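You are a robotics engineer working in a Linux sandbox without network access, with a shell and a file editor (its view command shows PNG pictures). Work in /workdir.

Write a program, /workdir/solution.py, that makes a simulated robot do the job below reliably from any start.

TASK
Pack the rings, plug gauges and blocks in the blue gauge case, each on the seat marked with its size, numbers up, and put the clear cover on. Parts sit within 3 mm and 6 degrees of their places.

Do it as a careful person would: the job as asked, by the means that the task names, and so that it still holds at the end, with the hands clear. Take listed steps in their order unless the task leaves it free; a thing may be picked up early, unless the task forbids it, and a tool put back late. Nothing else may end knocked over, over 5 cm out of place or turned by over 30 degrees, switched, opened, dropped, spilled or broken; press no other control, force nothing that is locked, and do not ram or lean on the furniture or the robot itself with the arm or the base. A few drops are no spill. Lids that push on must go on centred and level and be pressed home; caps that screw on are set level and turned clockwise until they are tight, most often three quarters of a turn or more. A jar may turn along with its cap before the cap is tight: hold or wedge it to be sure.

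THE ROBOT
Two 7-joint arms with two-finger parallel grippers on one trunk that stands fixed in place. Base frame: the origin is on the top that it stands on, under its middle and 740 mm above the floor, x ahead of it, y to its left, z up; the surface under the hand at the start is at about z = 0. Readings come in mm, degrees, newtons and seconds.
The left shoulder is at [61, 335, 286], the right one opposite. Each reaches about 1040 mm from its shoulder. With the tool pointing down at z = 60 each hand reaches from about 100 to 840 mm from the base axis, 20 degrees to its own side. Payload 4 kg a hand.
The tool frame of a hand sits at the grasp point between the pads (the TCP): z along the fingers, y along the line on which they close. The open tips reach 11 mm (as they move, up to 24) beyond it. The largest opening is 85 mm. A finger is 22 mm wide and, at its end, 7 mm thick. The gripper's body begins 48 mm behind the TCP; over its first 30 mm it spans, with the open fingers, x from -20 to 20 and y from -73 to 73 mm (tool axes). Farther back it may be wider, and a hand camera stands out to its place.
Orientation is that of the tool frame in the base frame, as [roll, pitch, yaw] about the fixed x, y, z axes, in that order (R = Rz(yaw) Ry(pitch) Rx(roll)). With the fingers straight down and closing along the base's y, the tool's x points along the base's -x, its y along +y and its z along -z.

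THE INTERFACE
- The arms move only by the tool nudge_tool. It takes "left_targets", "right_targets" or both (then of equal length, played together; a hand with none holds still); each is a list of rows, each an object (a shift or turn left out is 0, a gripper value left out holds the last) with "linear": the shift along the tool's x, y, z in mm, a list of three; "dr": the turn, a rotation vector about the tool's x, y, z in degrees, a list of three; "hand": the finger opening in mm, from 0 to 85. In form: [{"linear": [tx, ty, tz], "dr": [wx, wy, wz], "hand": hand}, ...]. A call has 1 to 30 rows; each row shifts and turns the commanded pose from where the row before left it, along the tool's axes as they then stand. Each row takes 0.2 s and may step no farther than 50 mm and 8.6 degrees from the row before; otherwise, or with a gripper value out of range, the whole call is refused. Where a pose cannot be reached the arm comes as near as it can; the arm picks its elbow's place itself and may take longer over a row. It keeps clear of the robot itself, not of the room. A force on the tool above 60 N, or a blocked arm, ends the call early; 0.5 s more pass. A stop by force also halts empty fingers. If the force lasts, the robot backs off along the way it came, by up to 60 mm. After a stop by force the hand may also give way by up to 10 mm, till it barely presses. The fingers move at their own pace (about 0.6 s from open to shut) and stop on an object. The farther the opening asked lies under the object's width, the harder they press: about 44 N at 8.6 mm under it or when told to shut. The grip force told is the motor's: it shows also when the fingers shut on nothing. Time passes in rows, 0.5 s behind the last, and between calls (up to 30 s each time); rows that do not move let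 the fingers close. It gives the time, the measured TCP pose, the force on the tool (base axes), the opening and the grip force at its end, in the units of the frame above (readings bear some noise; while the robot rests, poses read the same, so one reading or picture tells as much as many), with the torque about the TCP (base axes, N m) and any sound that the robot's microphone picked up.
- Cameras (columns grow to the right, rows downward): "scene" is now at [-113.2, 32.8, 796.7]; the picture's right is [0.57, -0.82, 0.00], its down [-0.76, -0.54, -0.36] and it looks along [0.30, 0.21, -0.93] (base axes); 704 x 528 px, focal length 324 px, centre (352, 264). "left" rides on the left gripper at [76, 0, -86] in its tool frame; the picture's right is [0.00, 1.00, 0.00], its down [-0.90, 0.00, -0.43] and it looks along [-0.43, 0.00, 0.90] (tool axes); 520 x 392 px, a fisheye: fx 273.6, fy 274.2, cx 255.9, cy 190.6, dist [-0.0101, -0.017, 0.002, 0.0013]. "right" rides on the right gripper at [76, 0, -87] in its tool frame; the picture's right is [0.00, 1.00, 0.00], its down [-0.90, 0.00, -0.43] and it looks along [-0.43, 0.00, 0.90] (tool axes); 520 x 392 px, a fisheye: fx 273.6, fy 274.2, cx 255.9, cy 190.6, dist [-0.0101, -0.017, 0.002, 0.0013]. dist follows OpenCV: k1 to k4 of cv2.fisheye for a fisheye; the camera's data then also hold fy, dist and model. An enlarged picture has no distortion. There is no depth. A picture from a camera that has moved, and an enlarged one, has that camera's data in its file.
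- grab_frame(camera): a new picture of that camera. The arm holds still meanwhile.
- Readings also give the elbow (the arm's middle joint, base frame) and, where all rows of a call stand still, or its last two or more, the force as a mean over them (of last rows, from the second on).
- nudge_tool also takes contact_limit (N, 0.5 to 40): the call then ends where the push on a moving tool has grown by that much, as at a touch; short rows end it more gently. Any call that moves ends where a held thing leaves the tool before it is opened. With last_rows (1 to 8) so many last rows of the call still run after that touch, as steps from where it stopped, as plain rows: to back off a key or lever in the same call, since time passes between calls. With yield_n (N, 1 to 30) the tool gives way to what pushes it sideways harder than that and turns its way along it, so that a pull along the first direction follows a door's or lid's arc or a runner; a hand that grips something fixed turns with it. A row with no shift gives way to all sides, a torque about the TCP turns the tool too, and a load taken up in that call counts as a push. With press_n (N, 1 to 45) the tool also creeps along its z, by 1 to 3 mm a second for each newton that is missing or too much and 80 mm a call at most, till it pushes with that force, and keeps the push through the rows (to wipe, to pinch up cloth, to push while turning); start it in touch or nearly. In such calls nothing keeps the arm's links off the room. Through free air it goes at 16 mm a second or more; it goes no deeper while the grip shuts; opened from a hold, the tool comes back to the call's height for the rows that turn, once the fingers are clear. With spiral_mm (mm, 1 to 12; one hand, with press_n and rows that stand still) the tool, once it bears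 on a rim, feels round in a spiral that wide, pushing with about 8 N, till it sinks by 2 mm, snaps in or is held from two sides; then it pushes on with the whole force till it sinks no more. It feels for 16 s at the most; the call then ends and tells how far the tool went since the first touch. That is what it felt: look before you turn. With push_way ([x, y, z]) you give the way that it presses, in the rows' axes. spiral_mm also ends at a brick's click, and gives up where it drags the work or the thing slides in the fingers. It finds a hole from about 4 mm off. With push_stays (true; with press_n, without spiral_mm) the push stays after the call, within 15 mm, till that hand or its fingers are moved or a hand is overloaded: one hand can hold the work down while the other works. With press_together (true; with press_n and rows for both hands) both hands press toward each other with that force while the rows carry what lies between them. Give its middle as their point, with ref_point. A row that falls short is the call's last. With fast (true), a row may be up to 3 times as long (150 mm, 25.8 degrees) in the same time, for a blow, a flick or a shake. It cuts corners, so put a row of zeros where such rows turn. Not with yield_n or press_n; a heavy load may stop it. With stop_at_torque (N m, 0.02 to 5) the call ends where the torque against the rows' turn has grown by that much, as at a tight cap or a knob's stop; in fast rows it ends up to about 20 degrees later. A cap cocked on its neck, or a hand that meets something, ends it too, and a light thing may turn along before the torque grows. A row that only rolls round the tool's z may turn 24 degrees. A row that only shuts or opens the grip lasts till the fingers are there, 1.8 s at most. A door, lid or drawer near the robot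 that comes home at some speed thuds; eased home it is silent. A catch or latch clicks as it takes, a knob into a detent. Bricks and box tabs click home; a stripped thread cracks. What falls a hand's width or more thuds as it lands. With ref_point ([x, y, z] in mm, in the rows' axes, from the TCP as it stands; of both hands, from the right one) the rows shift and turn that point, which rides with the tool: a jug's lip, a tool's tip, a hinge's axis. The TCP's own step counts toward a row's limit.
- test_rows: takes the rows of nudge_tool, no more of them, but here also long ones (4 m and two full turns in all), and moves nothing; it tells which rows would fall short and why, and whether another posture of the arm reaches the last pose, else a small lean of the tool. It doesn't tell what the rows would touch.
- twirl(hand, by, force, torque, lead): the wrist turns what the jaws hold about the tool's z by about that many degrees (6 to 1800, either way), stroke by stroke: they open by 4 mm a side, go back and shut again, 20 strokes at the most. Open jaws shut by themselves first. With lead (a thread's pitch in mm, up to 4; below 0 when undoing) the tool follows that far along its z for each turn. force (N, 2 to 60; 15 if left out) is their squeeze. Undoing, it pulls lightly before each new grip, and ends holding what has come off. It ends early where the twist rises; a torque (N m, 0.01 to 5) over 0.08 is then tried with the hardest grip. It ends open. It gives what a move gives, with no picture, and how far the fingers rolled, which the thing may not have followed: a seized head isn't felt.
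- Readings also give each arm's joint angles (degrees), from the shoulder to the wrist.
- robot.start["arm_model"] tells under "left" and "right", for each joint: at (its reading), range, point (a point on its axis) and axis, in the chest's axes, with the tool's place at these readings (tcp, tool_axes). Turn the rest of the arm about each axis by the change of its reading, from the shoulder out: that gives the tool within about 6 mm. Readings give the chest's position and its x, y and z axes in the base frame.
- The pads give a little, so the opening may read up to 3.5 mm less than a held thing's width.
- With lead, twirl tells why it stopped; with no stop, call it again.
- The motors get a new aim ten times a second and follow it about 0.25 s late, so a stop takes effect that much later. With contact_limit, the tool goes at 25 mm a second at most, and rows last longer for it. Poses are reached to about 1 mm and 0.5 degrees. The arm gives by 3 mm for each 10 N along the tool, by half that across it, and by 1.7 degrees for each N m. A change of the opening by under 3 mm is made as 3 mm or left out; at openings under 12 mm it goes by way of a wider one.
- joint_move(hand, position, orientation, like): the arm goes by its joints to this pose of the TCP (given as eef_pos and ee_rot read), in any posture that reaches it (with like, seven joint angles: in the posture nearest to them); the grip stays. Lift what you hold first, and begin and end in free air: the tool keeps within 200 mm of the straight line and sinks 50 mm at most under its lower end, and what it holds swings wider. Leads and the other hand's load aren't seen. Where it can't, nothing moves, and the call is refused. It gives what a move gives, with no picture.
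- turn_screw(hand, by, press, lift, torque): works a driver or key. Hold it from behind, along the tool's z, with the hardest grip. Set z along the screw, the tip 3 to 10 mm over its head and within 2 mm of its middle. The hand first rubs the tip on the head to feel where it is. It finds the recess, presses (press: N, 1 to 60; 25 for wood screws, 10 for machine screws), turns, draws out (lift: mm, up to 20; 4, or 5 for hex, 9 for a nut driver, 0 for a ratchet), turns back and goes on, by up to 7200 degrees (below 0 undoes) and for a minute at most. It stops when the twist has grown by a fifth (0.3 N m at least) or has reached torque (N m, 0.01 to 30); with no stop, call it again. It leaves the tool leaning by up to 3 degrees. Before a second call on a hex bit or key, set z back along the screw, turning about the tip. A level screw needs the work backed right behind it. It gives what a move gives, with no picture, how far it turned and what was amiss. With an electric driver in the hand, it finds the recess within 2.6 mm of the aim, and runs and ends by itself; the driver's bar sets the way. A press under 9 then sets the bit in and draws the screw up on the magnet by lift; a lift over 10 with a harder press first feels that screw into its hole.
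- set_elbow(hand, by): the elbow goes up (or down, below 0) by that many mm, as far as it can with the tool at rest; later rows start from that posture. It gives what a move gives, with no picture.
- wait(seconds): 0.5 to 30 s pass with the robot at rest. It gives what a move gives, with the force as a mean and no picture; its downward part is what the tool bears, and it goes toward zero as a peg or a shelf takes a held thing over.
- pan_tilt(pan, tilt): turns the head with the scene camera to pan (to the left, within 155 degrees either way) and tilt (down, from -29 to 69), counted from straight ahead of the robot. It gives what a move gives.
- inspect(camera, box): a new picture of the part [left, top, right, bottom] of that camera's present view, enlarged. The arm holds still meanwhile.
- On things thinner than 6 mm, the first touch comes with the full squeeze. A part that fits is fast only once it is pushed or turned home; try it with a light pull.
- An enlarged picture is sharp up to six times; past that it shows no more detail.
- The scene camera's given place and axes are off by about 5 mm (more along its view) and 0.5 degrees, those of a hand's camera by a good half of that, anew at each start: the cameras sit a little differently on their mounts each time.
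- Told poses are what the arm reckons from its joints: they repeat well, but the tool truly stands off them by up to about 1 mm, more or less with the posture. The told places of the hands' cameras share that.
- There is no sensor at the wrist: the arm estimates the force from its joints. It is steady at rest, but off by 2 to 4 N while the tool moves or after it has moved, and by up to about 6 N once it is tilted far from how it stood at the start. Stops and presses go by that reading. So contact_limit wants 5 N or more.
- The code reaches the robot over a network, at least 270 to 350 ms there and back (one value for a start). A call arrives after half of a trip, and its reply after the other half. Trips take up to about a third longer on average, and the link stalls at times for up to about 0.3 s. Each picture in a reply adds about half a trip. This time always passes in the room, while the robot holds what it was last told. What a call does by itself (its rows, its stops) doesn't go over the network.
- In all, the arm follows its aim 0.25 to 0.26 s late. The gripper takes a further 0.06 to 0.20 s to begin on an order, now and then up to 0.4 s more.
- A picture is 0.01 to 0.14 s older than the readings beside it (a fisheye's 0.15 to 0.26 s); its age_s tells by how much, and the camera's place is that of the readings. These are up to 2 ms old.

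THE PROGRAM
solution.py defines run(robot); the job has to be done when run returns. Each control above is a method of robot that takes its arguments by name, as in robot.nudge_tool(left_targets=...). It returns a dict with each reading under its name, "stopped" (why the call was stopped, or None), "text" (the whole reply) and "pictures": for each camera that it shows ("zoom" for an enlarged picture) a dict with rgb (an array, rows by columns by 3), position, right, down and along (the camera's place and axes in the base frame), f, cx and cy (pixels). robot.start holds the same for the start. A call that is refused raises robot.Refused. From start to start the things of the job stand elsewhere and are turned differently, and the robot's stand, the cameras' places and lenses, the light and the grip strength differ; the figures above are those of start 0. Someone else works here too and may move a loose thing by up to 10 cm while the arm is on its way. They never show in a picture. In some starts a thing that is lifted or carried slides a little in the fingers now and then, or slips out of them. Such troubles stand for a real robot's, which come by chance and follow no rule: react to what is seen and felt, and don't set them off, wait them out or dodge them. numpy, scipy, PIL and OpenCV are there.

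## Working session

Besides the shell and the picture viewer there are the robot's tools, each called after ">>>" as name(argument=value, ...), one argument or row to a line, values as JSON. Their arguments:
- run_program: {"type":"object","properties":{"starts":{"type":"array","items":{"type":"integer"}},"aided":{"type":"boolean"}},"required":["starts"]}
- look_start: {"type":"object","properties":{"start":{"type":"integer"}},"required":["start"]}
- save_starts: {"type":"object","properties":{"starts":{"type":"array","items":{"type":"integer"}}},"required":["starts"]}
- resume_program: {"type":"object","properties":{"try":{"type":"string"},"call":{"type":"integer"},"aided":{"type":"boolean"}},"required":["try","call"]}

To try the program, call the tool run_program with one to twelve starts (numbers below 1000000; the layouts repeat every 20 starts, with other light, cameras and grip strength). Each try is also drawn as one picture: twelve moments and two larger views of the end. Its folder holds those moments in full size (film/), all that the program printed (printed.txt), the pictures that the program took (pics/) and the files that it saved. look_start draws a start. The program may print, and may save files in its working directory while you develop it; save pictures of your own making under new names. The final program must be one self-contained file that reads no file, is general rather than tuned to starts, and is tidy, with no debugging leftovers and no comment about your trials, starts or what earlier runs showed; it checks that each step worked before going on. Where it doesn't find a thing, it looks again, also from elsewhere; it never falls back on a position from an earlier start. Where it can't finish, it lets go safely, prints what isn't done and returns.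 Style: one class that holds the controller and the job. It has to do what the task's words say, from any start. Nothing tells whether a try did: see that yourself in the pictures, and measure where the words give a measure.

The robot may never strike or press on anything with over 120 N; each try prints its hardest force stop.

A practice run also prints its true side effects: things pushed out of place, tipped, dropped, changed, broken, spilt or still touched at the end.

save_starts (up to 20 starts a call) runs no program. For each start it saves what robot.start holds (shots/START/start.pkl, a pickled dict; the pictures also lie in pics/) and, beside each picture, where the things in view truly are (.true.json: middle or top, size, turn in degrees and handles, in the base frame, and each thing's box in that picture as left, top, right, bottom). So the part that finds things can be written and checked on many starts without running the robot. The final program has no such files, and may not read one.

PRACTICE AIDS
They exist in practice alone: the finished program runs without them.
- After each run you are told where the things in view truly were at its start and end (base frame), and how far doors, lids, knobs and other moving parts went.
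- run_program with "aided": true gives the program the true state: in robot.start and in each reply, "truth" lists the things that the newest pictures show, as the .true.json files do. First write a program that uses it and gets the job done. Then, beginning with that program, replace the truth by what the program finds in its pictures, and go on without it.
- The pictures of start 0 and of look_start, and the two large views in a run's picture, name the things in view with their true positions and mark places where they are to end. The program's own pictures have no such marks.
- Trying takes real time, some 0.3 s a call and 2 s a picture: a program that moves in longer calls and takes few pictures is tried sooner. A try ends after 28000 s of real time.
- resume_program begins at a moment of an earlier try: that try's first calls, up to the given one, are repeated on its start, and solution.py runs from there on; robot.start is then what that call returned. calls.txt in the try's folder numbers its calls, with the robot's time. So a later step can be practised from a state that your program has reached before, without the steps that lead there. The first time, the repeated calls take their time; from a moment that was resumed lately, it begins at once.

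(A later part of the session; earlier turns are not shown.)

```bash
cd /workdir && cat src/p1_model.py src/p4_plan.py
```

```text
"""Pack a gauge set into its case and put the clear cover on.

The head camera gives a rough map of the table. Every grasp and insertion is then aimed with the
hand's own camera, by fitting the outlines of the known shapes to its pictures. A planner picks
the arm, the grip and the lean of the hand, so that the hand clears the robot and all other things.
Lengths are in mm, angles in degrees, poses are 4 x 4 matrices in the base frame.
"""
from functools import lru_cache
from itertools import islice, product
from types import SimpleNamespace as Record

import cv2
import numpy as np
from numpy.linalg import inv, norm
from scipy.ndimage import gaussian_filter1d, map_coordinates
from scipy.optimize import least_squares
from scipy.spatial.transform import Rotation

HANDS = ("left", "right")
SIDE = {"left": 1, "right": -1}
WORK_AREA = (-190, 740, 760)  # least x, greatest x, greatest |y|

# The gauge set. A thing's frame lies in the middle of its foot, with z toward its number.
PARTS = ("block", "plug", "ring")
FAMILIES = (("case",), ("stand", "block"), ("ring", "cover"), ("plug",))  # kinds that share a colour
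COUNT = {"case": 1, "cover": 1, "stand": 1, "block": 2, "plug": 4, "ring": 3}
HEIGHT = {"plug": 62, "ring": 16, "block": 20, "stand": 22, "cover": 102}
RING_OUTSIDE = {20: 45, 25: 50, 30: 56}
BASE_TOP, INSERT_TOP, POST_TOP, LABEL_TOP = 16, 36, 48, 37
SEATS = {  # in the case's frame: where the part's foot comes to rest
    ("block", 40): (-55, 15, 29), ("block", 55): (45, 15, 29),
    ("plug", 12): (-78, 68, 20), ("plug", 14): (-26, 68, 20),
    ("plug", 17): (26, 68, 20), ("plug", 20): (78, 68, 20),
    ("ring", 20): (-74.1, -45, 36), ("ring", 25): (-5.3, -45, 36), ("ring", 30): (68.6, -45, 36),
}
LABELS = {  # in the case's frame: the centre of each seat's white marking, and its half length
    ("block", 40): (-54.65, -1.85, 7), ("block", 55): (45.0, -1.85, 7),
    ("plug", 12): (-78.7, 48.6, 12), ("plug", 14): (-26.65, 48.5, 12),
    ("plug", 17): (24.55, 48.7, 12), ("plug", 20): (77.7, 48.55, 12),
    ("ring", 20): (-74.3, -80.65, 13), ("ring", 25): (-5.5, -80.7, 13), ("ring", 30): (68.65, -80.7, 13),
}
TABLE_COLOUR = np.float32([143, 175, 154])  # the table's green where grey things look grey
GRIP_LINE = {  # the height that the pads' middle line passes, and the least height of the fingertips
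    "plug": (46, 31), "ring": (16, 1.8), "block": (20, 8.8), "cover": (102, 79)}
ENGAGEMENT = {"plug": 16, "ring": 12, "block": 7, "cover": 20}  # how far a thing sinks into its seat
STAND_OFF, CLOSE_BY = 150, 45  # the hand looks at a thing from these distances before it grips
HOVER = 80  # and from this height above a seat
PATCH_AREA = {"plug": (70, 1400), "ring": (500, 5000), "block": (250, 3000), "cover": (450, 4500),
              "stand": (3000, 22000), "case": (9000, 90000)}  # square mm, as a camera sees them
LEAST_SCORE = {"plug": 0.72, "ring": 0.78, "block": 0.78, "cover": 0.55, "stand": 0.82, "case": 0.75}
LEAST_MARKS = {"plug": 58, "ring": 66, "block": 70, "cover": 105, "stand": 55, "case": 62}
UNSURE = ("glimpsed", "suspect")  # the states of things that have to be measured before they are touched
LOCKED = 1e-3  # the spread of a freedom that a fit must leave alone


# ---------------------------------------------------------------- poses and solids

def changed(record, **fields):
    return Record(**{**vars(record), **fields})


def among(record, records):
    return any(record is other for other in records)


def shift(x=0.0, y=0.0, z=0.0):
    pose = np.eye(4)
    pose[:3, 3] = x, y, z
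    return pose


def screw(values):
    """The pose given by a shift and a rotation vector."""
    pose = shift(*values[:3])
    pose[:3, :3] = cv2.Rodrigues(np.radians(np.asarray(values[3:], float)))[0]
    return pose


def turn(x=0.0, y=0.0, z=0.0):
    return screw([0, 0, 0, x, y, z])


def rotation_vector(pose):
    return Rotation.from_matrix(pose[..., :3, :3]).as_rotvec(degrees=True)


def apart(a, b):
    """The distance and the angle between two poses."""
    return norm(a[:3, 3] - b[:3, 3]), norm(rotation_vector(inv(a) @ b))


def steps_along(start, poses, distance, angle):
    """The way from start through the poses, in steps no longer than that distance and angle."""
    steps = []
    for goal in poses:
        way, spin = goal[:3, 3] - start[:3, 3], rotation_vector(inv(start) @ goal)
        count = int(max(norm(way) / distance, norm(spin) / angle)) + 1
        steps += [shift(*way * k / count) @ start @ turn(*spin * k / count) for k in range(1, count + 1)]
        start = goal
    return steps


def rows_of(start, poses, opening=None):
    moves = [inv(a) @ b for a, b in zip([start] + poses, poses)]
    grip = {} if opening is None else {"hand": float(opening)}
    return [{"linear": move[:3, 3].tolist(), "dr": rotation_vector(move).tolist(), **grip} for move in moves]


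def apply(pose, points):
    return np.asarray(points, float) @ np.swapaxes(pose[..., :3, :3], -1, -2) + pose[..., None, :3, 3]


def point_of(pose, x=0.0, y=0.0, z=0.0):
    return (pose @ [x, y, z, 1])[:3]


def unit(vectors):
    return vectors / (norm(vectors, axis=-1, keepdims=True) + 1e-12)


def heading(pose):
    return np.degrees(np.arctan2(pose[1, 0], pose[0, 0]))


def lean(pose):
    """The angle between a pose's z and straight up."""
    return np.degrees(np.arccos(np.clip(pose[..., 2, 2], -1, 1)))


def pointing_down(yaw, tilt):
    """A tool that points down, tilted about the line on which its fingers close."""
    return turn(z=yaw) @ turn(y=180 + tilt)


def box(x0, x1, y0, y1, z0, z1):
    low, high = np.array([x0, y0, z0], float), np.array([x1, y1, z1], float)
    return Record(pose=shift(*(low + high) / 2), half=abs(high - low) / 2, round=False)


def cylinder(radius, z0, z1, x=0, y=0):
    return Record(pose=shift(x, y, (z0 + z1) / 2), half=np.array([radius, radius, abs(z1 - z0) / 2]), round=True)


def rod(a, b, radius):
    a, b = np.asarray(a, float), np.asarray(b, float)
    pose = shift(*(a + b) / 2)
    pose[:3, :3] = Rotation.align_vectors([b - a], [[0, 0, 1]])[0].as_matrix()
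    return Record(pose=pose, half=np.array([radius, radius, norm(b - a) / 2]), round=True)


def placed(pose, solids, grow=0.0):
    return [Record(pose=pose @ s.pose, half=s.half + grow, round=s.round) for s in solids]


def circle(radius, z, count=36):
    angles = np.arange(count) * 2 * np.pi / count
    return np.c_[radius * np.cos(angles), radius * np.sin(angles), np.full(count, z)]


def rectangle(x, y, z):
    return np.array([[x, y, z], [-x, y, z], [-x, -y, z], [x, -y, z]], float)


def surface(solids):
    """Points spread over the solids' surfaces, closer together on the slim ones."""
    points = []
    for s in solids:
        spacing = np.clip(1.3 * s.half.min(), 8, 18)
        steps = [np.linspace(-h, h, int(np.ceil(2 * h / spacing)) + 1) for h in s.half]
        if s.round:
            local = np.vstack([circle(s.half[0], z, int(2 * np.pi * s.half[0] / spacing) + 3) for z in steps[2]])
        else:
            local = np.stack(np.meshgrid(*steps), -1).reshape(-1, 3)
            local = local[(abs(local) >= s.half - 1e-6).any(1)]
        points.append(apply(s.pose, local))
    return np.vstack(points)


def clearance(points, solids, most=60.0):
    """The distance of each point from the nearest solid: below 0 inside it, and no more than most."""
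    flat = points.reshape(-1, 3)
    gaps = np.full(len(flat), most)
    low, high = flat.min(0), flat.max(0)
    for s in solids:
        centre, span = s.pose[:3, 3], abs(s.pose[:3, :3]) @ s.half + most
        if (centre - span > high).any() or (centre + span < low).any():
            continue
        near = np.flatnonzero((abs(flat - centre) < span).all(1))
        local = abs((flat[near] - centre) @ s.pose[:3, :3])
        if s.round:
            local[:, 0], local[:, 1] = np.hypot(local[:, 0], local[:, 1]), -1e6
        local -= s.half
        gaps[near] = np.minimum(gaps[near], norm(np.maximum(local, 0), axis=1) + np.minimum(local.max(1), 0))
    return gaps.reshape(points.shape[:-1])


def hidden(eye, points, solids):
    """Which of the points have one of the solids between them and the eye."""
    result = np.zeros(len(points), bool)
    for s in solids:
        start = (eye - s.pose[:3, 3]) @ s.pose[:3, :3]
        way = (points - eye) @ s.pose[:3, :3] + 1e-9
        a, b = (-s.half - start) / way, (s.half - start) / way
        enter, leave = np.minimum(a, b).max(1), np.maximum(a, b).min(1)
        if s.round:
            square = (way[:, :2] ** 2).sum(1)
            middle = -(way[:, :2] @ start[:2]) / square
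            spread = middle ** 2 - (start[:2] @ start[:2] - s.half[0] ** 2) / square
            root = np.sqrt(np.maximum(spread, 0))
            enter, leave = np.maximum(enter, middle - root), np.minimum(leave, middle + root)
        result |= np.maximum(enter, 0) < np.minimum(leave, 1)
    return result


# ---------------------------------------------------------------- the shapes of the things

def in_work_area(points):
    return (points[:, 0] > WORK_AREA[0]) & (points[:, 0] < WORK_AREA[1]) & (abs(points[:, 1]) < WORK_AREA[2])


def grip_width(kind, size):
    return {"plug": max(17, size or 0), "ring": RING_OUTSIDE.get(size), "block": 20, "cover": 18}[kind]


@lru_cache(maxsize=None)
def solids_of(kind, size=None):
    if kind == "plug":
        return [cylinder((size or 17) / 2, 0, 26), cylinder(grip_width(kind, size) / 2, 26, 62)]
    if kind == "ring":
        return [cylinder(RING_OUTSIDE[size] / 2, 0, 16)]
    if kind == "block":
        return [box(-size / 2, size / 2, -10, 10, 0, 20)]
    if kind == "stand":
        return [box(-105, 105, -25, 25, 0, 22)]
    if kind == "cover":
        return [box(-115, 115, -95, 95, 0, 76), box(-35, 35, -9, 9, 76, 102)]
    posts = [cylinder(size / 2, 0, POST_TOP, x, y) for (part, size), (x, y, _) in SEATS.items() if part == "ring"]
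    return [box(-118, 118, -98, 98, 0, BASE_TOP), box(-109, 109, -89, 89, 0, INSERT_TOP)] + posts


@lru_cache(maxsize=None)
def corners_of(kind, size=None):
    if kind == "plug":
        radius = grip_width(kind, size) / 2
        return np.vstack([circle(radius - inset, z) for inset, z in ((0, 28.4), (0, 61.5), (0.5, 62))])
    if kind == "ring":
        radius = RING_OUTSIDE[size] / 2
        return np.vstack([circle(radius - inset, z) for inset, z in ((0.7, 0), (0, 0.7), (0, 15.3), (0.7, 16))])
    if kind == "block":
        return np.vstack([rectangle(size / 2, 10, z) for z in (0, 20)])
    if kind == "stand":
        return rectangle(105, 25, 22)
    if kind == "cover":
        flanks = [rectangle(x, y, z) for x, y in ((32, 9), (35, 6)) for z in (77, 99)]
        return np.vstack([rectangle(32, 6, 102), *flanks])
    return np.vstack([rectangle(109.8, 89.8, z) for z in (BASE_TOP, INSERT_TOP)])


def outline_of(thing):
    """The corners of the convex piece of a thing that stands out by its colour; of a block, the face that is up."""
    corners, up = corners_of(thing.kind, thing.size), thing.pose[2, :3]
    if thing.kind == "block":
        axis = abs(up).argmax()
        return corners[(corners[:, axis] - corners[:, axis].mean()) * up[axis] > 0]
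    return corners


def middle_of(thing):
    return apply(thing.pose, outline_of(thing)).mean(0)


def distance_across(a, b):
    """How far apart two things are, seen from above."""
    return norm((middle_of(a) - middle_of(b))[:2])


def skin_of(thing):
    """Points spread over a thing, in its own frame."""
    return surface(solids_of(thing.kind, thing.size))


def bottom_of(thing):
    return apply(thing.pose, np.vstack([skin_of(thing), outline_of(thing)]))[:, 2].min()


def stands_on_table(thing):
    return lean(thing.pose) < 1 and thing.pose[2, 3] < 5


def new_thing(kind, size, pose, state="loose"):
    """A thing is "loose" (upright on the table), "glimpsed" (a mere patch of its colour), "suspect" (it may not
    lie as noted), "measured" (its pose is known from several sides, however it lies) or "packed"."""
    return Record(kind=kind, size=size, pose=pose, state=state, doubt=20, setbacks=0)


def turnovers(thing):
    """The poses in which a part has the same outline but its number elsewhere, the most upright first."""
    centre = shift(z={"plug": 45.2, "ring": 8, "block": 10}[thing.kind])
    angles = range(0, 360, 90 if thing.kind == "block" else 180)
    return sorted((thing.pose @ centre @ turn(x=angle) @ inv(centre) for angle in angles), key=lean)


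def fingertip(opening):
    """How far the fingertips reach beyond the TCP."""
    return 56 * np.sqrt(1 - (opening / 112 - 0.108) ** 2) - 31.7


def finger_solids(opening):
    tip, y = fingertip(opening), opening / 2
    solids = [box(-20, 20, -44, 44, -100, -48)]
    for s in (1, -1):
        solids += [box(-11, 11, s * y, s * (y + 7), tip - 38, tip),
                   box(-11, 11, s * (y + 7), s * (y + 14), tip - 38, tip - 6),
                   box(-15, 15, s * y, s * (y + 31), tip - 58, tip - 38),
                   box(-19, 19, s * 0.4 * y, s * (58 + 0.35 * y), -92, tip - 58)]
    return solids


@lru_cache(maxsize=None)
def finger_points(opening):
    return surface(finger_solids(opening))


WRIST = [cylinder(39, -190, -95), box(66, 101, -17, 17, -116, -82), box(35, 75, -8, 8, -126, -102),
         box(-54, -20, -18, 18, -121, -82), box(20, 82, -48, 48, -185, -138)]
TRUNK = [cylinder(51, 0, 48), cylinder(38, 48, 84), box(-118, 79, -28, 28, 82, 104),
         rod((0, 0, 100), (-185, 0, 860), 24), cylinder(48, 0, 340, 60, 330), cylinder(48, 0, 340, 60, -330)]
WRIST_POINTS = surface(WRIST)
TABLE = box(-400, 1200, -1200, 1200, -100, 0)


# ---------------------------------------------------------------- the arms' kinematics

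def arm_of(start, hand):
    model, chest = start["arm_model"][hand], np.array(start["chest position"])
    tool = shift(*chest + model["tcp"])
    tool[:3, :3] = Rotation.from_matrix(np.transpose(model["tool_axes"])).as_matrix()
    return Record(at=np.array(model["at"]), range=np.array(model["range"]), points=chest + model["point"],
                  axes=unit(np.array(model["axis"])), tool=tool)


def forward(arm, joints):
    """For rows of joint angles: the tool's poses, and the joints' points and axes."""
    angles = np.radians(joints - arm.at)
    chain = np.tile(np.eye(4), (len(joints), 1, 1))
    points, axes = np.empty((len(joints), 7, 3)), np.empty((len(joints), 7, 3))
    for j, (point, axis) in enumerate(zip(arm.points, arm.axes)):
        points[:, j], axes[:, j] = chain[:, :3, :3] @ point + chain[:, :3, 3], chain[:, :3, :3] @ axis
        cross = np.cross(np.eye(3), axis)
        step = np.tile(np.eye(4), (len(joints), 1, 1))
        sine, cosine = np.sin(angles[:, j, None, None]), np.cos(angles[:, j, None, None])
        step[:, :3, :3] += sine * cross + (1 - cosine) * (cross @ cross)
        step[:, :3, 3] = point - step[:, :3, :3] @ point
        chain = chain @ step
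    return chain @ arm.tool, points, axes


def inverse(arm, tools, joints, rounds):
    """Joint angles near the given ones that reach the tool poses, and whether they do."""
    for _ in range(rounds):
        now, points, axes = forward(arm, joints)
        twist = np.radians(rotation_vector(tools[:, :3, :3] @ now[:, :3, :3].transpose(0, 2, 1)))
        error = np.c_[(tools[:, :3, 3] - now[:, :3, 3]) / 300, twist]
        rates = np.concatenate([np.cross(axes, now[:, None, :3, 3] - points) / 300, axes], 2)
        step = rates @ np.linalg.solve(rates.transpose(0, 2, 1) @ rates + 2e-3 * np.eye(6), error[..., None])
        step = np.degrees(step[..., 0])
        joints = joints + step / np.maximum(1, abs(step).max(1, keepdims=True) / 25)
    return joints, norm(error, axis=1) < 0.01


def posture(arm, tools, swivel):
    """Elbow-up joint angles for the tool poses, with the elbow swung aside by about swivel."""
    wrist = apply(tools, [[0, 0, -310]])[:, 0] - arm.points[0]
    joints = np.tile([0.0, 25, swivel, 95, 0, 60, 0], (len(tools), 1))
    joints[:, 0] = arm.axes[0, 2] * np.degrees(np.arctan2(wrist[:, 1], wrist[:, 0])) + swivel
    now, _, axes = forward(arm, joints)
    joints[:, 6] = (rotation_vector(tools[:, :3, :3] @ now[:, :3, :3].transpose(0, 2, 1)) * axes[:, 6]).sum(1)
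    joints, reached = inverse(arm, tools, joints, 12)
    return (joints + 180) % 360 - 180, reached


def unmirrored(joints):
    """The same shape of the arm in the joint angles that posture gives: the shoulder takes each shape in two ways."""
    way = np.sign(joints[2]) * (abs(joints[2]) > 90)
    return joints - way * np.array([180, 2 * way * joints[1], 180, 0, 0, 0, 0])


def strain(arm, joints):
    """A cost for joints near their ends, a stretched elbow or a straight wrist; infinite past them."""
    room = np.minimum(joints - arm.range[:, 0], arm.range[:, 1] - joints)
    room[:, 3] = np.minimum(3 * (arm.range[3, 1] - joints[:, 3]), joints[:, 3] - 12)
    room[:, 5] = np.minimum(2 * room[:, 5], joints[:, 5])
    return np.where(room.min(1) < 7, np.inf, (np.maximum(0, 1 - room / 35) ** 2).sum(1) * 3)


def links(arm, joints):
    """Rods that stand for an arm from its shoulder to its hand."""
    (tool,), (points,), (axes,) = forward(arm, np.array([joints], float))
    return [rod(points[1] - 75 * axes[1], points[1] + 75 * axes[1], 52), rod(points[1], points[3], 75),
            rod(points[3], points[5], 55), rod(points[5], point_of(tool, z=-50), 45)]


# ---------------------------------------------------------------- grips and what they cost

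def shapes(things, margin=1.0):
    """The solids of the things, widened by that share of the doubt about their places."""
    widening = margin * np.array([1, 1, 0])
    return [s for t in things for s in placed(t.pose, solids_of(t.kind, t.size), t.doubt * widening)]


def likenesses(kind, pose):
    """The poses in which a thing of that kind is the same as in this one, and has its y as level."""
    spins = kind in ("plug", "ring") and abs(pose[2, 2]) > 0.999
    return np.array([pose @ turn(z=angle) for angle in range(0, 360, 15 if spins else 180)])


def attitudes(thing):
    """The poses in which the thing can rest on the table: upright, on its side and upside down."""
    rolls = {"cover": [turn()], "plug": [turn(), turn(y=90)], "ring": [turn(), turn(y=90), turn(y=180)],
             "block": [turn(), turn(x=90), turn(x=180)]}[thing.kind]
    return [shift(z=-bottom_of(changed(thing, pose=pose))) @ pose for pose in rolls]


def lift_of(thing):
    """How far the thing has to rise straight up before it is free of what it rests on."""
    return 10 if stands_on_table(thing) else 75 if thing.kind == "cover" else 25


def steepness(angle):
    return (angle / 32) ** 2 + abs(angle) / 50


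def seating_grips(thing):
    """Ways to hold an upright thing that leave the fingers clear of its seat, the plainest first.

    A grip has the tool's pose in the thing's frame, and the thing's poses that it goes with."""
    line, floor = GRIP_LINE[thing.kind]
    found = []
    for tilt, yaw in product((0, 15, -15, 30, -30, 45, -45, 60, -60), (0, 90) if thing.kind == "block" else (0,)):
        width = thing.size if yaw else grip_width(thing.kind, thing.size)
        sine, cosine = abs(np.sin(np.radians(tilt))), np.cos(np.radians(tilt))
        depth = min(23, (line - floor - 11 * sine) / cosine)
        found.append(Record(pose=shift(z=line) @ pointing_down(yaw, tilt) @ shift(z=depth - fingertip(width)),
                            width=width, poses=likenesses(thing.kind, thing.pose), cost=steepness(tilt) + yaw / 225))
    return sorted(found, key=lambda grip: grip.cost)


def pinches(thing):
    """Where the pads can close on a part: a frame whose y runs from pad to pad, the width and the points of contact."""
    if thing.kind == "plug":
        found = [(shift(z=41), grip_width("plug", thing.size), 0, 11), (shift(z=31) @ turn(x=90), 62, 4, 4)]
    elif thing.kind == "ring":
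        found = [(shift(z=8), RING_OUTSIDE[thing.size], 0, 7)]
    else:
        ways = (turn(), 20), (turn(x=90), 20), (turn(z=90), thing.size)
        found = [(shift(z=10) @ way, width, 9, 9) for way, width in ways]
    grid = np.array(list(product(np.linspace(-1, 1, 9), [0], np.linspace(-1, 1, 9))))
    return [(frame, width, apply(frame, grid * [x, 0, z])) for frame, width, x, z in found]


def turning_grips(thing, attitude):
    """Ways to hold a part, however it lies, that also let it be set on the table in that attitude."""
    found, alike, floor = [], likenesses(thing.kind, thing.pose), bottom_of(thing)
    for (frame, width, contact), tilt, roll in product(pinches(thing), range(0, 360, 15), (0, 180)):
        aim = frame @ turn(y=tilt) @ turn(z=roll)
        poses = alike[lean(alike @ aim) > 117]
        if not len(poses) or lean(attitude @ aim) < 117:
            continue
        tools = np.array([*shift(z=-floor) @ poses, attitude]) @ aim
        x, _, z = apply(inv(aim), contact).T
        for side in (0, 5, -5, 10, -10):
            heights = apply(tools, rectangle(11, width / 2 + 7, 0) + [side, 0, 0])[..., 2].min(1)
            deepest = min(12, ((heights - 1.5) / -tools[:, 2, 2]).min())
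            for depth in (deepest, deepest - 4):
                share = np.mean((abs(x - side) < 11) & (z < depth - 1))
                if share > 0.25:
                    cost = steepness(180 - lean(tools).min()) + 3 * (1 - share) + abs(side) / 30
                    tool = aim @ shift(side, 0, depth - fingertip(width))
                    found.append(Record(pose=tool, width=width, poses=poses, cost=cost))
    return sorted(found, key=lambda grip: grip.cost)


def crowding(gaps, least, ample):
    """A cost that grows as the gaps shrink from ample to least, and is infinite below that."""
    return np.where(gaps < least, np.inf, 3 * np.clip((ample - gaps) / (ample - least), 0, 1) ** 2)


def hand_cost(tools, opening, obstacles, ground):
    """For each way (a row of tool poses), how close the hand comes to things; its tips may skim the ground."""
    fingers = apply(tools, finger_points(round(opening)))
    gaps = np.minimum(clearance(fingers, obstacles, 15).min((1, 2)),
                      clearance(apply(tools, WRIST_POINTS), obstacles + ground, 21).min((1, 2)) - 6)
    return np.where(clearance(fingers, ground, 5).min((1, 2)) > 0.5, crowding(gaps, 2.5, 14), np.inf)


def arm_cost(arm, tools, obstacles):
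    """For each way, the cost of the arm's best posture from its first pose to its last, and the last joint angles."""
    swivels = (0, 50, -50)
    first, reached = (np.concatenate(parts) for parts in zip(*(posture(arm, tools[:, 0], s) for s in swivels)))
    last, reached_last = inverse(arm, np.tile(tools[:, -1], (len(swivels), 1, 1)), first, 5)
    cost = np.where(reached & reached_last, np.maximum(strain(arm, first), strain(arm, last)), np.inf)
    for joints in (first, last):
        _, points, _ = forward(arm, joints)
        shares = np.linspace(0, 1, 7)[:, None]
        bones = np.concatenate([points[:, a, None] + shares * (points[:, b] - points[:, a])[:, None]
                                for a, b in ((2, 3), (3, 5), (5, 6))], 1)
        cost = cost + 0.5 * crowding(clearance(bones, obstacles, 90).min(1) - 46, 6, 40)
    cost = (cost + abs(first[:, 2]) / 60).reshape(len(swivels), -1)
    best = cost.argmin(0), np.arange(len(tools))
    return cost[best], last.reshape(len(swivels), -1, 7)[best]
```

```bash
cd /workdir && cat src/p5_job.py | sed -n 1,420p
```

```text
class GaugePacker:
    """Moves the arms, keeps track of the things on the table and does the job.

    A step that does not work out raises RuntimeError; the job then takes stock and tries again."""

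    def __init__(self, robot):
        self.robot, self.readings = robot, robot.start
        self.arms = {hand: arm_of(robot.start, hand) for hand in HANDS}
        self.aims = {hand: self.tool(hand) for hand in HANDS}
        self.gains = dict.fromkeys(HANDS + ("scene",), np.ones(3, np.float32))
        self.lenses = {hand: view_of(robot.start["pictures"][hand], np.eye(4), 1) for hand in HANDS}
        for hand, lens in self.lenses.items():
            lens.pose = inv(self.tool(hand)) @ lens.told
        self.mounts = {}  # for each calibrated camera, how it sits off its told pose
        self.numbers = {}  # for each plug size, its marking on the case
        self.hand = None  # the hand at work, while the other is parked
        self.things, self.current, self.load = [], None, None
        self.barred = []  # the tool poses that a hand failed to get to
        self.dismissed = []  # the supposed things that turned out not to be there
        self.mishap = np.array([350.0, 0.0])  # where something last went wrong
        self.unseen = np.zeros((0, 3))  # the places on the table that no picture has shown
        self.not_found = set()  # the kinds that were short after the last search

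    # ------------------------------------------------------------ readings and plain moves

    def call(self, name, **arguments):
        reply = getattr(self.robot, name)(**arguments)
        if "left_eef_pos" in reply:
            self.readings = reply
        return reply

    def tool(self, hand=None):
        hand = hand or self.hand
        pose = shift(*self.readings[hand + "_eef_pos"])
        pose[:3, :3] = Rotation.from_euler("xyz", self.readings[hand + "_ee_rot"], degrees=True).as_matrix()
        return pose

    def joints(self, hand=None):
        return np.array(self.readings[(hand or self.hand) + "_joint angles"], float)

    def opening(self):
        return self.readings[self.hand + "_grip_width"]

    def is_near(self, hand, pose):
        distance, angle = apart(self.aims[hand], pose)
        return distance < 30 and angle < 10

    def has_slipped(self):
        return self.load and self.readings[self.load.hand + "_grip_width"] < self.load.width - 5

    def check_grip(self):
        if self.has_slipped():
            raise RuntimeError(f"the {self.load.thing.kind} slipped out of the fingers")

    def play(self, poses, opening=None, **options):
        """Steps the working hand through the poses, and tells whether it got to the last."""
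        rows = rows_of(self.aims[self.hand], poses, opening)
        for first in range(0, len(rows), 30):
            reply = self.call("nudge_tool", **{self.hand + "_targets": rows[first:first + 30]}, **options)
            if reply["stopped"]:
                break
        distance, angle = apart(self.tool(), poses[-1])
        on_aim = distance < 2 and angle < 1.2 and not reply["stopped"]
        self.aims[self.hand] = poses[-1] if on_aim else self.tool()
        self.check_grip()
        return distance < 6 and angle < 3 and not reply["stopped"]

    def glide(self, poses, opening=None, step=45):
        """Goes through free air in straight lines, pausing at sharp corners and at the end."""
        corners = [self.aims[self.hand]] + list(poses)
        steps = []
        for before, corner, after in zip(corners, corners[1:], corners[2:] + [None]):
            steps += steps_along(before, [corner], step, 8.3)
            if after is None or unit((corner - before)[:3, 3]) @ unit((after - corner)[:3, 3]) < 0.6:
                steps.append(corner)
        if self.play(steps, opening):
            return
        if self.readings["stopped"] or apart(self.tool(), poses[-1])[0] > 15 or not self.play([poses[-1]] * 2):
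            raise RuntimeError(f"the {self.hand} hand did not get there ({self.readings['stopped'] or 'out of reach'})")

    def feel(self, pose, limit, step=5):
        """Goes slowly to the pose, or till the hand meets something; tells whether it got there."""
        return self.play(steps_along(self.aims[self.hand], [pose], step, 1), contact_limit=limit)

    def set_fingers(self, opening):
        self.play([self.aims[self.hand]], opening)

    def verdict(self, hand, poses, opening):
        rows = rows_of(self.aims[hand], list(poses), opening)
        try:
            return self.call("test_rows", **{hand + "_targets": rows})["text"]
        except self.robot.Refused as refusal:
            return str(refusal)

    def can_follow(self, poses, opening):
        return "every row is in reach" in self.verdict(self.hand, poses, opening)

    def can_reach(self, hand, pose, opening):
        """Asks the robot whether some posture reaches the pose, and remembers it if none does."""
        verdict = self.verdict(hand, [pose], opening)
        if "every row is in reach" in verdict or "another posture of the arm reaches" in verdict:
            return True
        self.barred.append((hand, pose))
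        return False

    # ------------------------------------------------------------ travel

    def obstacles(self, *leave_out):
        return TRUNK + shapes(t for t in self.things if not among(t, leave_out))

    def cargo(self, opening):
        """Points on the hand and on what it holds, in the tool's frame."""
        points = [finger_points(round(opening)), WRIST_POINTS]
        if self.load:
            points.append(apply(self.load.pose, skin_of(self.load.thing)))
        return np.vstack(points)

    def routes(self, goal, joints, opening, raised):
        """Ways to the goal that clear everything, the lowest first.

        They swing the way the joints would, with the shoulder raised by that angle on the way, and may
        bulge ahead or aside to get round the trunk."""
        start, now, cargo = self.aims[self.hand], unmirrored(self.joints()), self.cargo(opening)
        obstacles = self.obstacles() + [TABLE]

        def bottom(pose):
            return apply(pose, cargo)[:, 2].min()

        def gap(poses):
            return clearance(apply(np.array(poses), cargo), obstacles, 20).min()

        shares = np.linspace(0, 1, int(abs(joints - now).max() / 24) + 2)
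        shares = np.r_[0, shares, 1] if raised else shares
        postures = now + shares[:, None] * (joints - now) - [0, raised, 0, 0, 0, 0, 0]
        swing = [start, *forward(self.arms[self.hand], postures)[0][1:-1], goal]
        bottoms = np.array([bottom(pose) for pose in swing])
        needed = min(13, 0.85 * gap([start, goal]))
        distance, angle = apart(start, goal)
        if not raised and distance < 70 and angle < 20 and gap(steps_along(start, [goal], 15, 5)) > needed:
            yield [goal]
        if lean(np.array(swing)).min() < 110:
            return
        for floor, (ahead, aside) in product((76, 97, 120, 170, 250), ((0, 0), (130, 0), (0, 35), (0, 60), (0, 85))):
            heights = np.maximum(floor, bottoms if raised else bottoms[0] + shares * (bottoms[-1] - bottoms[0]))
            route = [shift(ahead * bulge, SIDE[self.hand] * aside * min(1, 3 * bulge), rise) @ pose
                     for pose, bulge, rise in zip(swing, np.sin(np.pi * shares), heights - bottoms)]
            route = route[int(heights[0] < bottoms[0] + 0.01):] + [goal] * int(heights[-1] > bottoms[-1] + 0.01)
            if gap(steps_along(start, route, 25, 12)) > needed:
                yield route

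    def travel(self, goal, joints, opening=None, onward=()):
        """Brings the hand to the goal, in a posture from which it can go on through the onward poses."""
        widest = max(opening or 0, self.opening())
        for raised in (0, 18, 32):
            for route in islice(self.routes(goal, joints, widest, raised), 2):
                if self.can_follow(route + list(onward), opening):
                    self.glide(route, opening, 30 if self.load else 45)
                    return True
        return self.swing_over(goal, joints, opening, onward)

    def swing_over(self, goal, joints, opening, onward):
        """Travels by the joints, well above everything."""
        cargo = self.cargo(max(opening or 0, self.opening()))
        start = self.aims[self.hand]
        rise, high = (shift(z=max(0, 175 - apply(pose, cargo)[:, 2].min())) @ pose for pose in (start, goal))
        ways = steps_along(start, [rise], 20, 9) + steps_along(goal, [high], 20, 9)
        if clearance(apply(np.array(ways), cargo), self.obstacles(), 20).min() < 2 or not self.can_follow([rise], None):
            return False
        self.glide([rise])
        try:
            self.call("joint_move", hand=self.hand, position=high[:3, 3].tolist(), like=joints.tolist(),
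                      orientation=Rotation.from_matrix(high[:3, :3]).as_euler("xyz", degrees=True).tolist())
        except self.robot.Refused:
            return False
        self.aims[self.hand] = self.tool()
        self.check_grip()
        if not self.can_follow([goal, *onward], opening):
            return False
        self.glide([goal], opening)
        return True

    def back_off(self):
        """Takes the hand out of the clutter: a load straight up and bare fingers backward, or else the other way."""
        aim, way = self.aims[self.hand], 190 - self.tool()[2, 3]
        upward = [shift(z=way) @ aim, shift(z=way / 2) @ aim]
        backward = [aim @ shift(z=-way), aim @ shift(z=-way / 2)]
        for pose in upward + backward if self.load else backward + upward:
            if way > 20 and self.can_follow([pose], None):
                self.glide([pose], step=25)
                return

    def come_forward(self):
        """Takes the hand some way toward the open space over the table, if it can go straight there."""
        aim = self.aims[self.hand]
        goal = shift(*150 * unit((420, 0, 330) - aim[:3, 3])) @ aim
        swept = apply(np.array(steps_along(aim, [goal], 20, 9)), self.cargo(self.opening()))
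        if clearance(swept, self.obstacles(), 20).min() > 2 and self.can_follow([goal], None):
            self.glide([goal], step=25)

    def park(self):
        """Takes the working hand out to its own side, where it looks down at that end of the table."""
        side = SIDE[self.hand]
        for x, y, z in ((400, 580, 320), (330, 620, 380), (400, 580, 320)):
            goal = shift(x, side * y, z) @ pointing_down(side * 140, 0)
            if self.travel(goal, posture(self.arms[self.hand], goal[None], 0)[0][0], None if self.load else 85):
                self.hand = None
                return
            self.come_forward()
        raise RuntimeError(f"the {self.hand} arm found no way aside")

    def use(self, hand):
        if self.hand not in (None, hand):
            self.park()
        self.hand = hand

    # ------------------------------------------------------------ looking

    def look(self, camera=None, window=None):
        """A view of that camera or of the working hand's, enlarged if a window is given."""
        camera = camera or self.hand
        if window is None:
            picture = self.call("grab_frame", camera=camera)["pictures"][camera]
        else:
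            picture = self.call("inspect", camera=camera, box=[int(edge) for edge in window])["pictures"]["zoom"]
        view = view_of(picture, self.mounts.get(camera, np.eye(4)), self.gains[camera])
        self.gains[camera] = view.gain
        view.accuracy = 0.016 if camera == "scene" else 0.006 if camera in self.mounts else 0.035
        view.screens = placed(np.eye(4), TRUNK, 4)
        for hand in HANDS:
            if hand == camera:
                view.fingers = placed(self.tool(hand), finger_solids(self.readings[hand + "_grip_width"]))
                view.screens += links(self.arms[hand], self.joints(hand))[:1]
            else:
                view.screens += links(self.arms[hand], self.joints(hand))
        return view

    def close_up(self, points):
        """An enlarged view of these points by the working hand's camera."""
        lens = self.lenses[self.hand]
        pixels = project(changed(lens, pose=self.tool() @ lens.pose @ self.mounts.get(self.hand, np.eye(4))), points)
        limits = np.array(lens.rgb.shape[1::-1])
        half = np.clip(np.ptp(pixels, axis=0).max() / 2 + 12, 42, limits.min() / 2 - 1)
        middle = np.clip((pixels.min(0) + pixels.max(0)) / 2, half, limits - half)
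        return self.look(window=np.r_[middle - half, middle + half])

    # ------------------------------------------------------------ keeping track of the things

    def all_of(self, kind, *states):
        return [t for t in self.things if t.kind == kind and (t.state in states or not states)]

    def in_state(self, *states):
        return [t for t in self.things if t.state in states]

    def certain(self):
        return self.in_state("loose", "measured", "packed")

    def missing(self):
        kinds = [t.kind for t in self.certain()] + ([self.load.thing.kind] if self.load else [])
        return {kind for kind, count in COUNT.items() if kinds.count(kind) < count}

    def free_sizes(self, kind):
        filled_seats = [t.size for t in self.all_of(kind, "packed")]
        return [size for part, size in SEATS if part == kind and size not in filled_seats]

    def case(self):
        return self.all_of("case")[0]

    def move_case(self, pose, doubt):
        """Notes where the case stands, and with it the parts in it."""
        case, pose = self.case(), shift(*pose[:2, 3]) @ turn(z=heading(pose))
        for thing in self.in_state("packed"):
            thing.pose = pose @ inv(case.pose) @ thing.pose
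        case.pose, case.doubt = pose, doubt

    def platforms(self):
        return [s for s in shapes(self.all_of("case") + self.all_of("stand"), 0) if not s.round]

    def forget(self, thing):
        self.things = [t for t in self.things if t is not thing]

    def take_stock(self, view):
        """Brings the list of things up to date with what the view shows."""
        known, others, shown = self.in_state("measured", "packed"), self.in_state("loose", *UNSURE), []
        case_is_located = any(case.doubt < 2 for case in self.all_of("case"))
        for new in sightings(view, FAMILIES[case_is_located:], self.platforms(), known):
            new.doubt = min(20, view.accuracy * norm(new.pose[:3, 3] - view.pose[:3, 3]) * max(1, 64 / new.seen) ** 2)
            new = right_way_round(view, new) if new.kind == "case" else new
            is_known = any(t.kind == new.kind and norm(middle_of(t) - middle_of(new)) < new.doubt + 10 for t in known)
            if not is_known and (new.kind not in PARTS or self.free_sizes(new.kind)):
                shown.append(self.merge(new, [t for t in others if t.kind == new.kind and not among(t, shown)]))
        blinds = self.platforms() + shapes([t for t in known if t.kind in PARTS], 0)
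        for thing in others:
            if thing.state == "loose" and thing.kind not in ("case", "stand") and not among(thing, shown):
                if is_gone(changed(view, screens=view.screens + blinds), thing, shown):
                    self.forget(thing)
        if self.mounts:
            self.note_glimpses(view)
        wary = changed(view, screens=placed(np.eye(4), view.screens, 22))
        sharp = norm(self.unseen - view.pose[:3, 3], axis=1) / view.focal[0] < 2.2
        self.unseen = self.unseen[~(sharp & in_sight(wary, self.unseen, grow=8, margin=25))]

    def note_glimpses(self, view):
        """Enters the patches that may be a missing thing, unless they have twice been found to be none."""
        for kind in sorted(self.missing() - {"case", "stand"}):
            glaring = placed(np.eye(4), TRUNK + shapes(self.all_of("cover") if kind == "block" else [], 0), 10)
            for pixels in glimpses(view, kind, self.certain()):
                lead = new_thing(kind, min(self.free_sizes(kind), default=None), np.eye(4), "glimpsed")
                lead.pose[:2, 3] = on_level(view, pixels.mean(0), middle_of(lead)[2])[0, :2]
                is_new = all(distance_across(t, lead) > 45 for t in self.all_of(kind, *UNSURE))
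                failures = sum(t.kind == kind and distance_across(t, lead) < 35 for t in self.dismissed)
                if is_new and failures < 2 and (kind == "plug" or stands_out(view, pixels)):
                    if not hidden(view.pose[:3, 3], on_level(view, pixels.mean(0), 0), glaring)[0]:
                        self.things.append(lead)

    def merge(self, new, twins):
        """Enters a sighting, as one of the twins if it is near enough; gives the entry."""
        old = min(twins, key=lambda t: norm(middle_of(t) - middle_of(new)), default=None)
        moved = old is None or norm(middle_of(old) - middle_of(new)) > old.doubt + new.doubt + 10
        if old is None or (moved and new.kind in PARTS):
            self.things.append(new)
            return new
        if new.kind == "case" and new.doubt < old.doubt:
            self.move_case(new.pose, new.doubt)
        elif new.kind != "case" and (new.doubt < 1.5 * old.doubt or (moved and new.kind == "cover")):
            if new.kind != "plug" or grip_width("plug", old.size) != grip_width("plug", new.size):
                old.size = new.size
            old.pose, old.doubt = new.pose, new.doubt
        return old

    # ------------------------------------------------------------ finding and measuring

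    def survey(self):
        """Looks over the whole table with the head camera, with both arms out of the way."""
        for hand in HANDS if not self.things else filter(None, [self.hand]):
            self.hand = hand
            self.park()
        near, far, side = WORK_AREA
        x, y = np.meshgrid(np.arange(near + 40, far, 40), np.arange(40 - side, side, 40))
        cells = np.c_[x.ravel(), y.ravel(), np.full(x.size, 15.0)]
        room = np.minimum(clearance(cells, TRUNK, 100), cells[:, 0] - near)
        handle_places = cells[room > 95] + [0, 0, 80]
        self.unseen = np.vstack([cells[room > 10], handle_places])
        self.call("pan_tilt", pan=0, tilt=69)
        whole = self.look("scene")
        for y in (0, 330, -330):
            corners = project(whole, rectangle(400, 330, 0) + [270, y, 0])
            limits = whole.rgb.shape[1::-1]
            self.take_stock(self.look("scene", np.r_[corners.min(0).clip(0, limits), corners.max(0).clip(0, limits)]))
        for hand in HANDS:
            if not self.all_of("cover"):
                self.take_stock(self.look(hand))

    def vantage(self, point, distance, hands=HANDS, shun=(), facing=None):
        """Brings a hand's camera to look at the point, and tells whether it did.

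        The hand is not turned like the shunned poses, and sees a face that has the given normal."""
        tools = np.array([shift(*point) @ pointing_down(yaw, tilt) @ shift(z=-distance)
                          for tilt in (0, 20, -20, 40, -40, 55) for yaw in range(0, 360, 20)])
        base = ((180 - lean(tools)) / 30) ** 2 + hand_cost(tools[:, None], 85, self.obstacles(), [TABLE])
        for pose in shun:
            base += 8 * np.exp(-(norm(rotation_vector(inv(pose) @ tools), axis=1) / 55) ** 2)
        eyes = apply(tools, [self.lenses[HANDS[0]].pose[:3, 3]])[:, 0]
        base[hidden(point, eyes, placed(np.eye(4), TRUNK, 10))] = np.inf
        if facing is not None:
            base[unit(eyes - point) @ facing < 0.55] = np.inf
        options = []
        for hand in hands:
            costs, joints = self.reach_cost(hand, tools[:, None], self.obstacles())
            options += zip(base + costs + self.effort(hand, joints), [hand] * len(tools), tools, joints)
        for cost, hand, tool, joints in sorted(options, key=lambda option: option[0])[:5]:
            if np.isfinite(cost):
                self.use(hand)
                if self.travel(tool, joints, 85):
                    return True
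                self.barred.append((hand, tool))
        return False

    def good_look(self, point, distance, shun=(), facing=None):
        """A view of the point by a calibrated camera, or None if no hand gets there."""
        while self.vantage(point, distance, HANDS, shun, facing):
            if self.hand in self.mounts:
                return self.look()
            self.calibrate()
        return None

    def search(self):
        """Looks at the places that no picture has shown yet, till nothing is missing or there is a lead."""
        for _ in range(14):
            missing, high = self.missing(), self.unseen[:, 2] > 50
            spots = self.unseen[high if "cover" in missing and high.any() else ~high & bool(missing - {"cover"})]
            if self.in_state(*UNSURE) or not len(spots):
                break
            spot = spots[norm(spots[:, :2] - (300, 0), axis=1).argmin()]
            self.unseen = self.unseen[norm(self.unseen - spot, axis=1) > 45]
            if self.vantage(spot, 230):
                self.take_stock(self.look())
        if self.hand and self.tool()[0, 3] < 100:  # from beside the trunk few ways lead on
            self.park()

    def calibrate(self):
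        """Finds how the working hand's camera sits, from three views of the case."""
        views, cases, tools = [], [], []
        while len(views) < 3:
            if len(tools) > 5 or not self.vantage(point_of(self.case().pose, z=INSERT_TOP), 190, [self.hand], tools):
                raise RuntimeError(f"the {self.hand} camera got no good views of the case")
            tools.append(self.tool())
            view = self.look()
            case = fit([self.view_for(self.case(), view)], self.case(), [20, 20, 8, 1, 1, 4], 25)
            if labels_seen(case) >= 4:
                views.append(view)
                cases.append(case)
                self.learn_numbers(case.pose)
        self.mounts[self.hand], pose = camera_mount(views, cases)
        self.move_case(pose, 0.5)
        for view in views:
            self.take_stock(changed(view, pose=view.told @ self.mounts[self.hand], accuracy=0.006))

    def view_for(self, thing, view):
```

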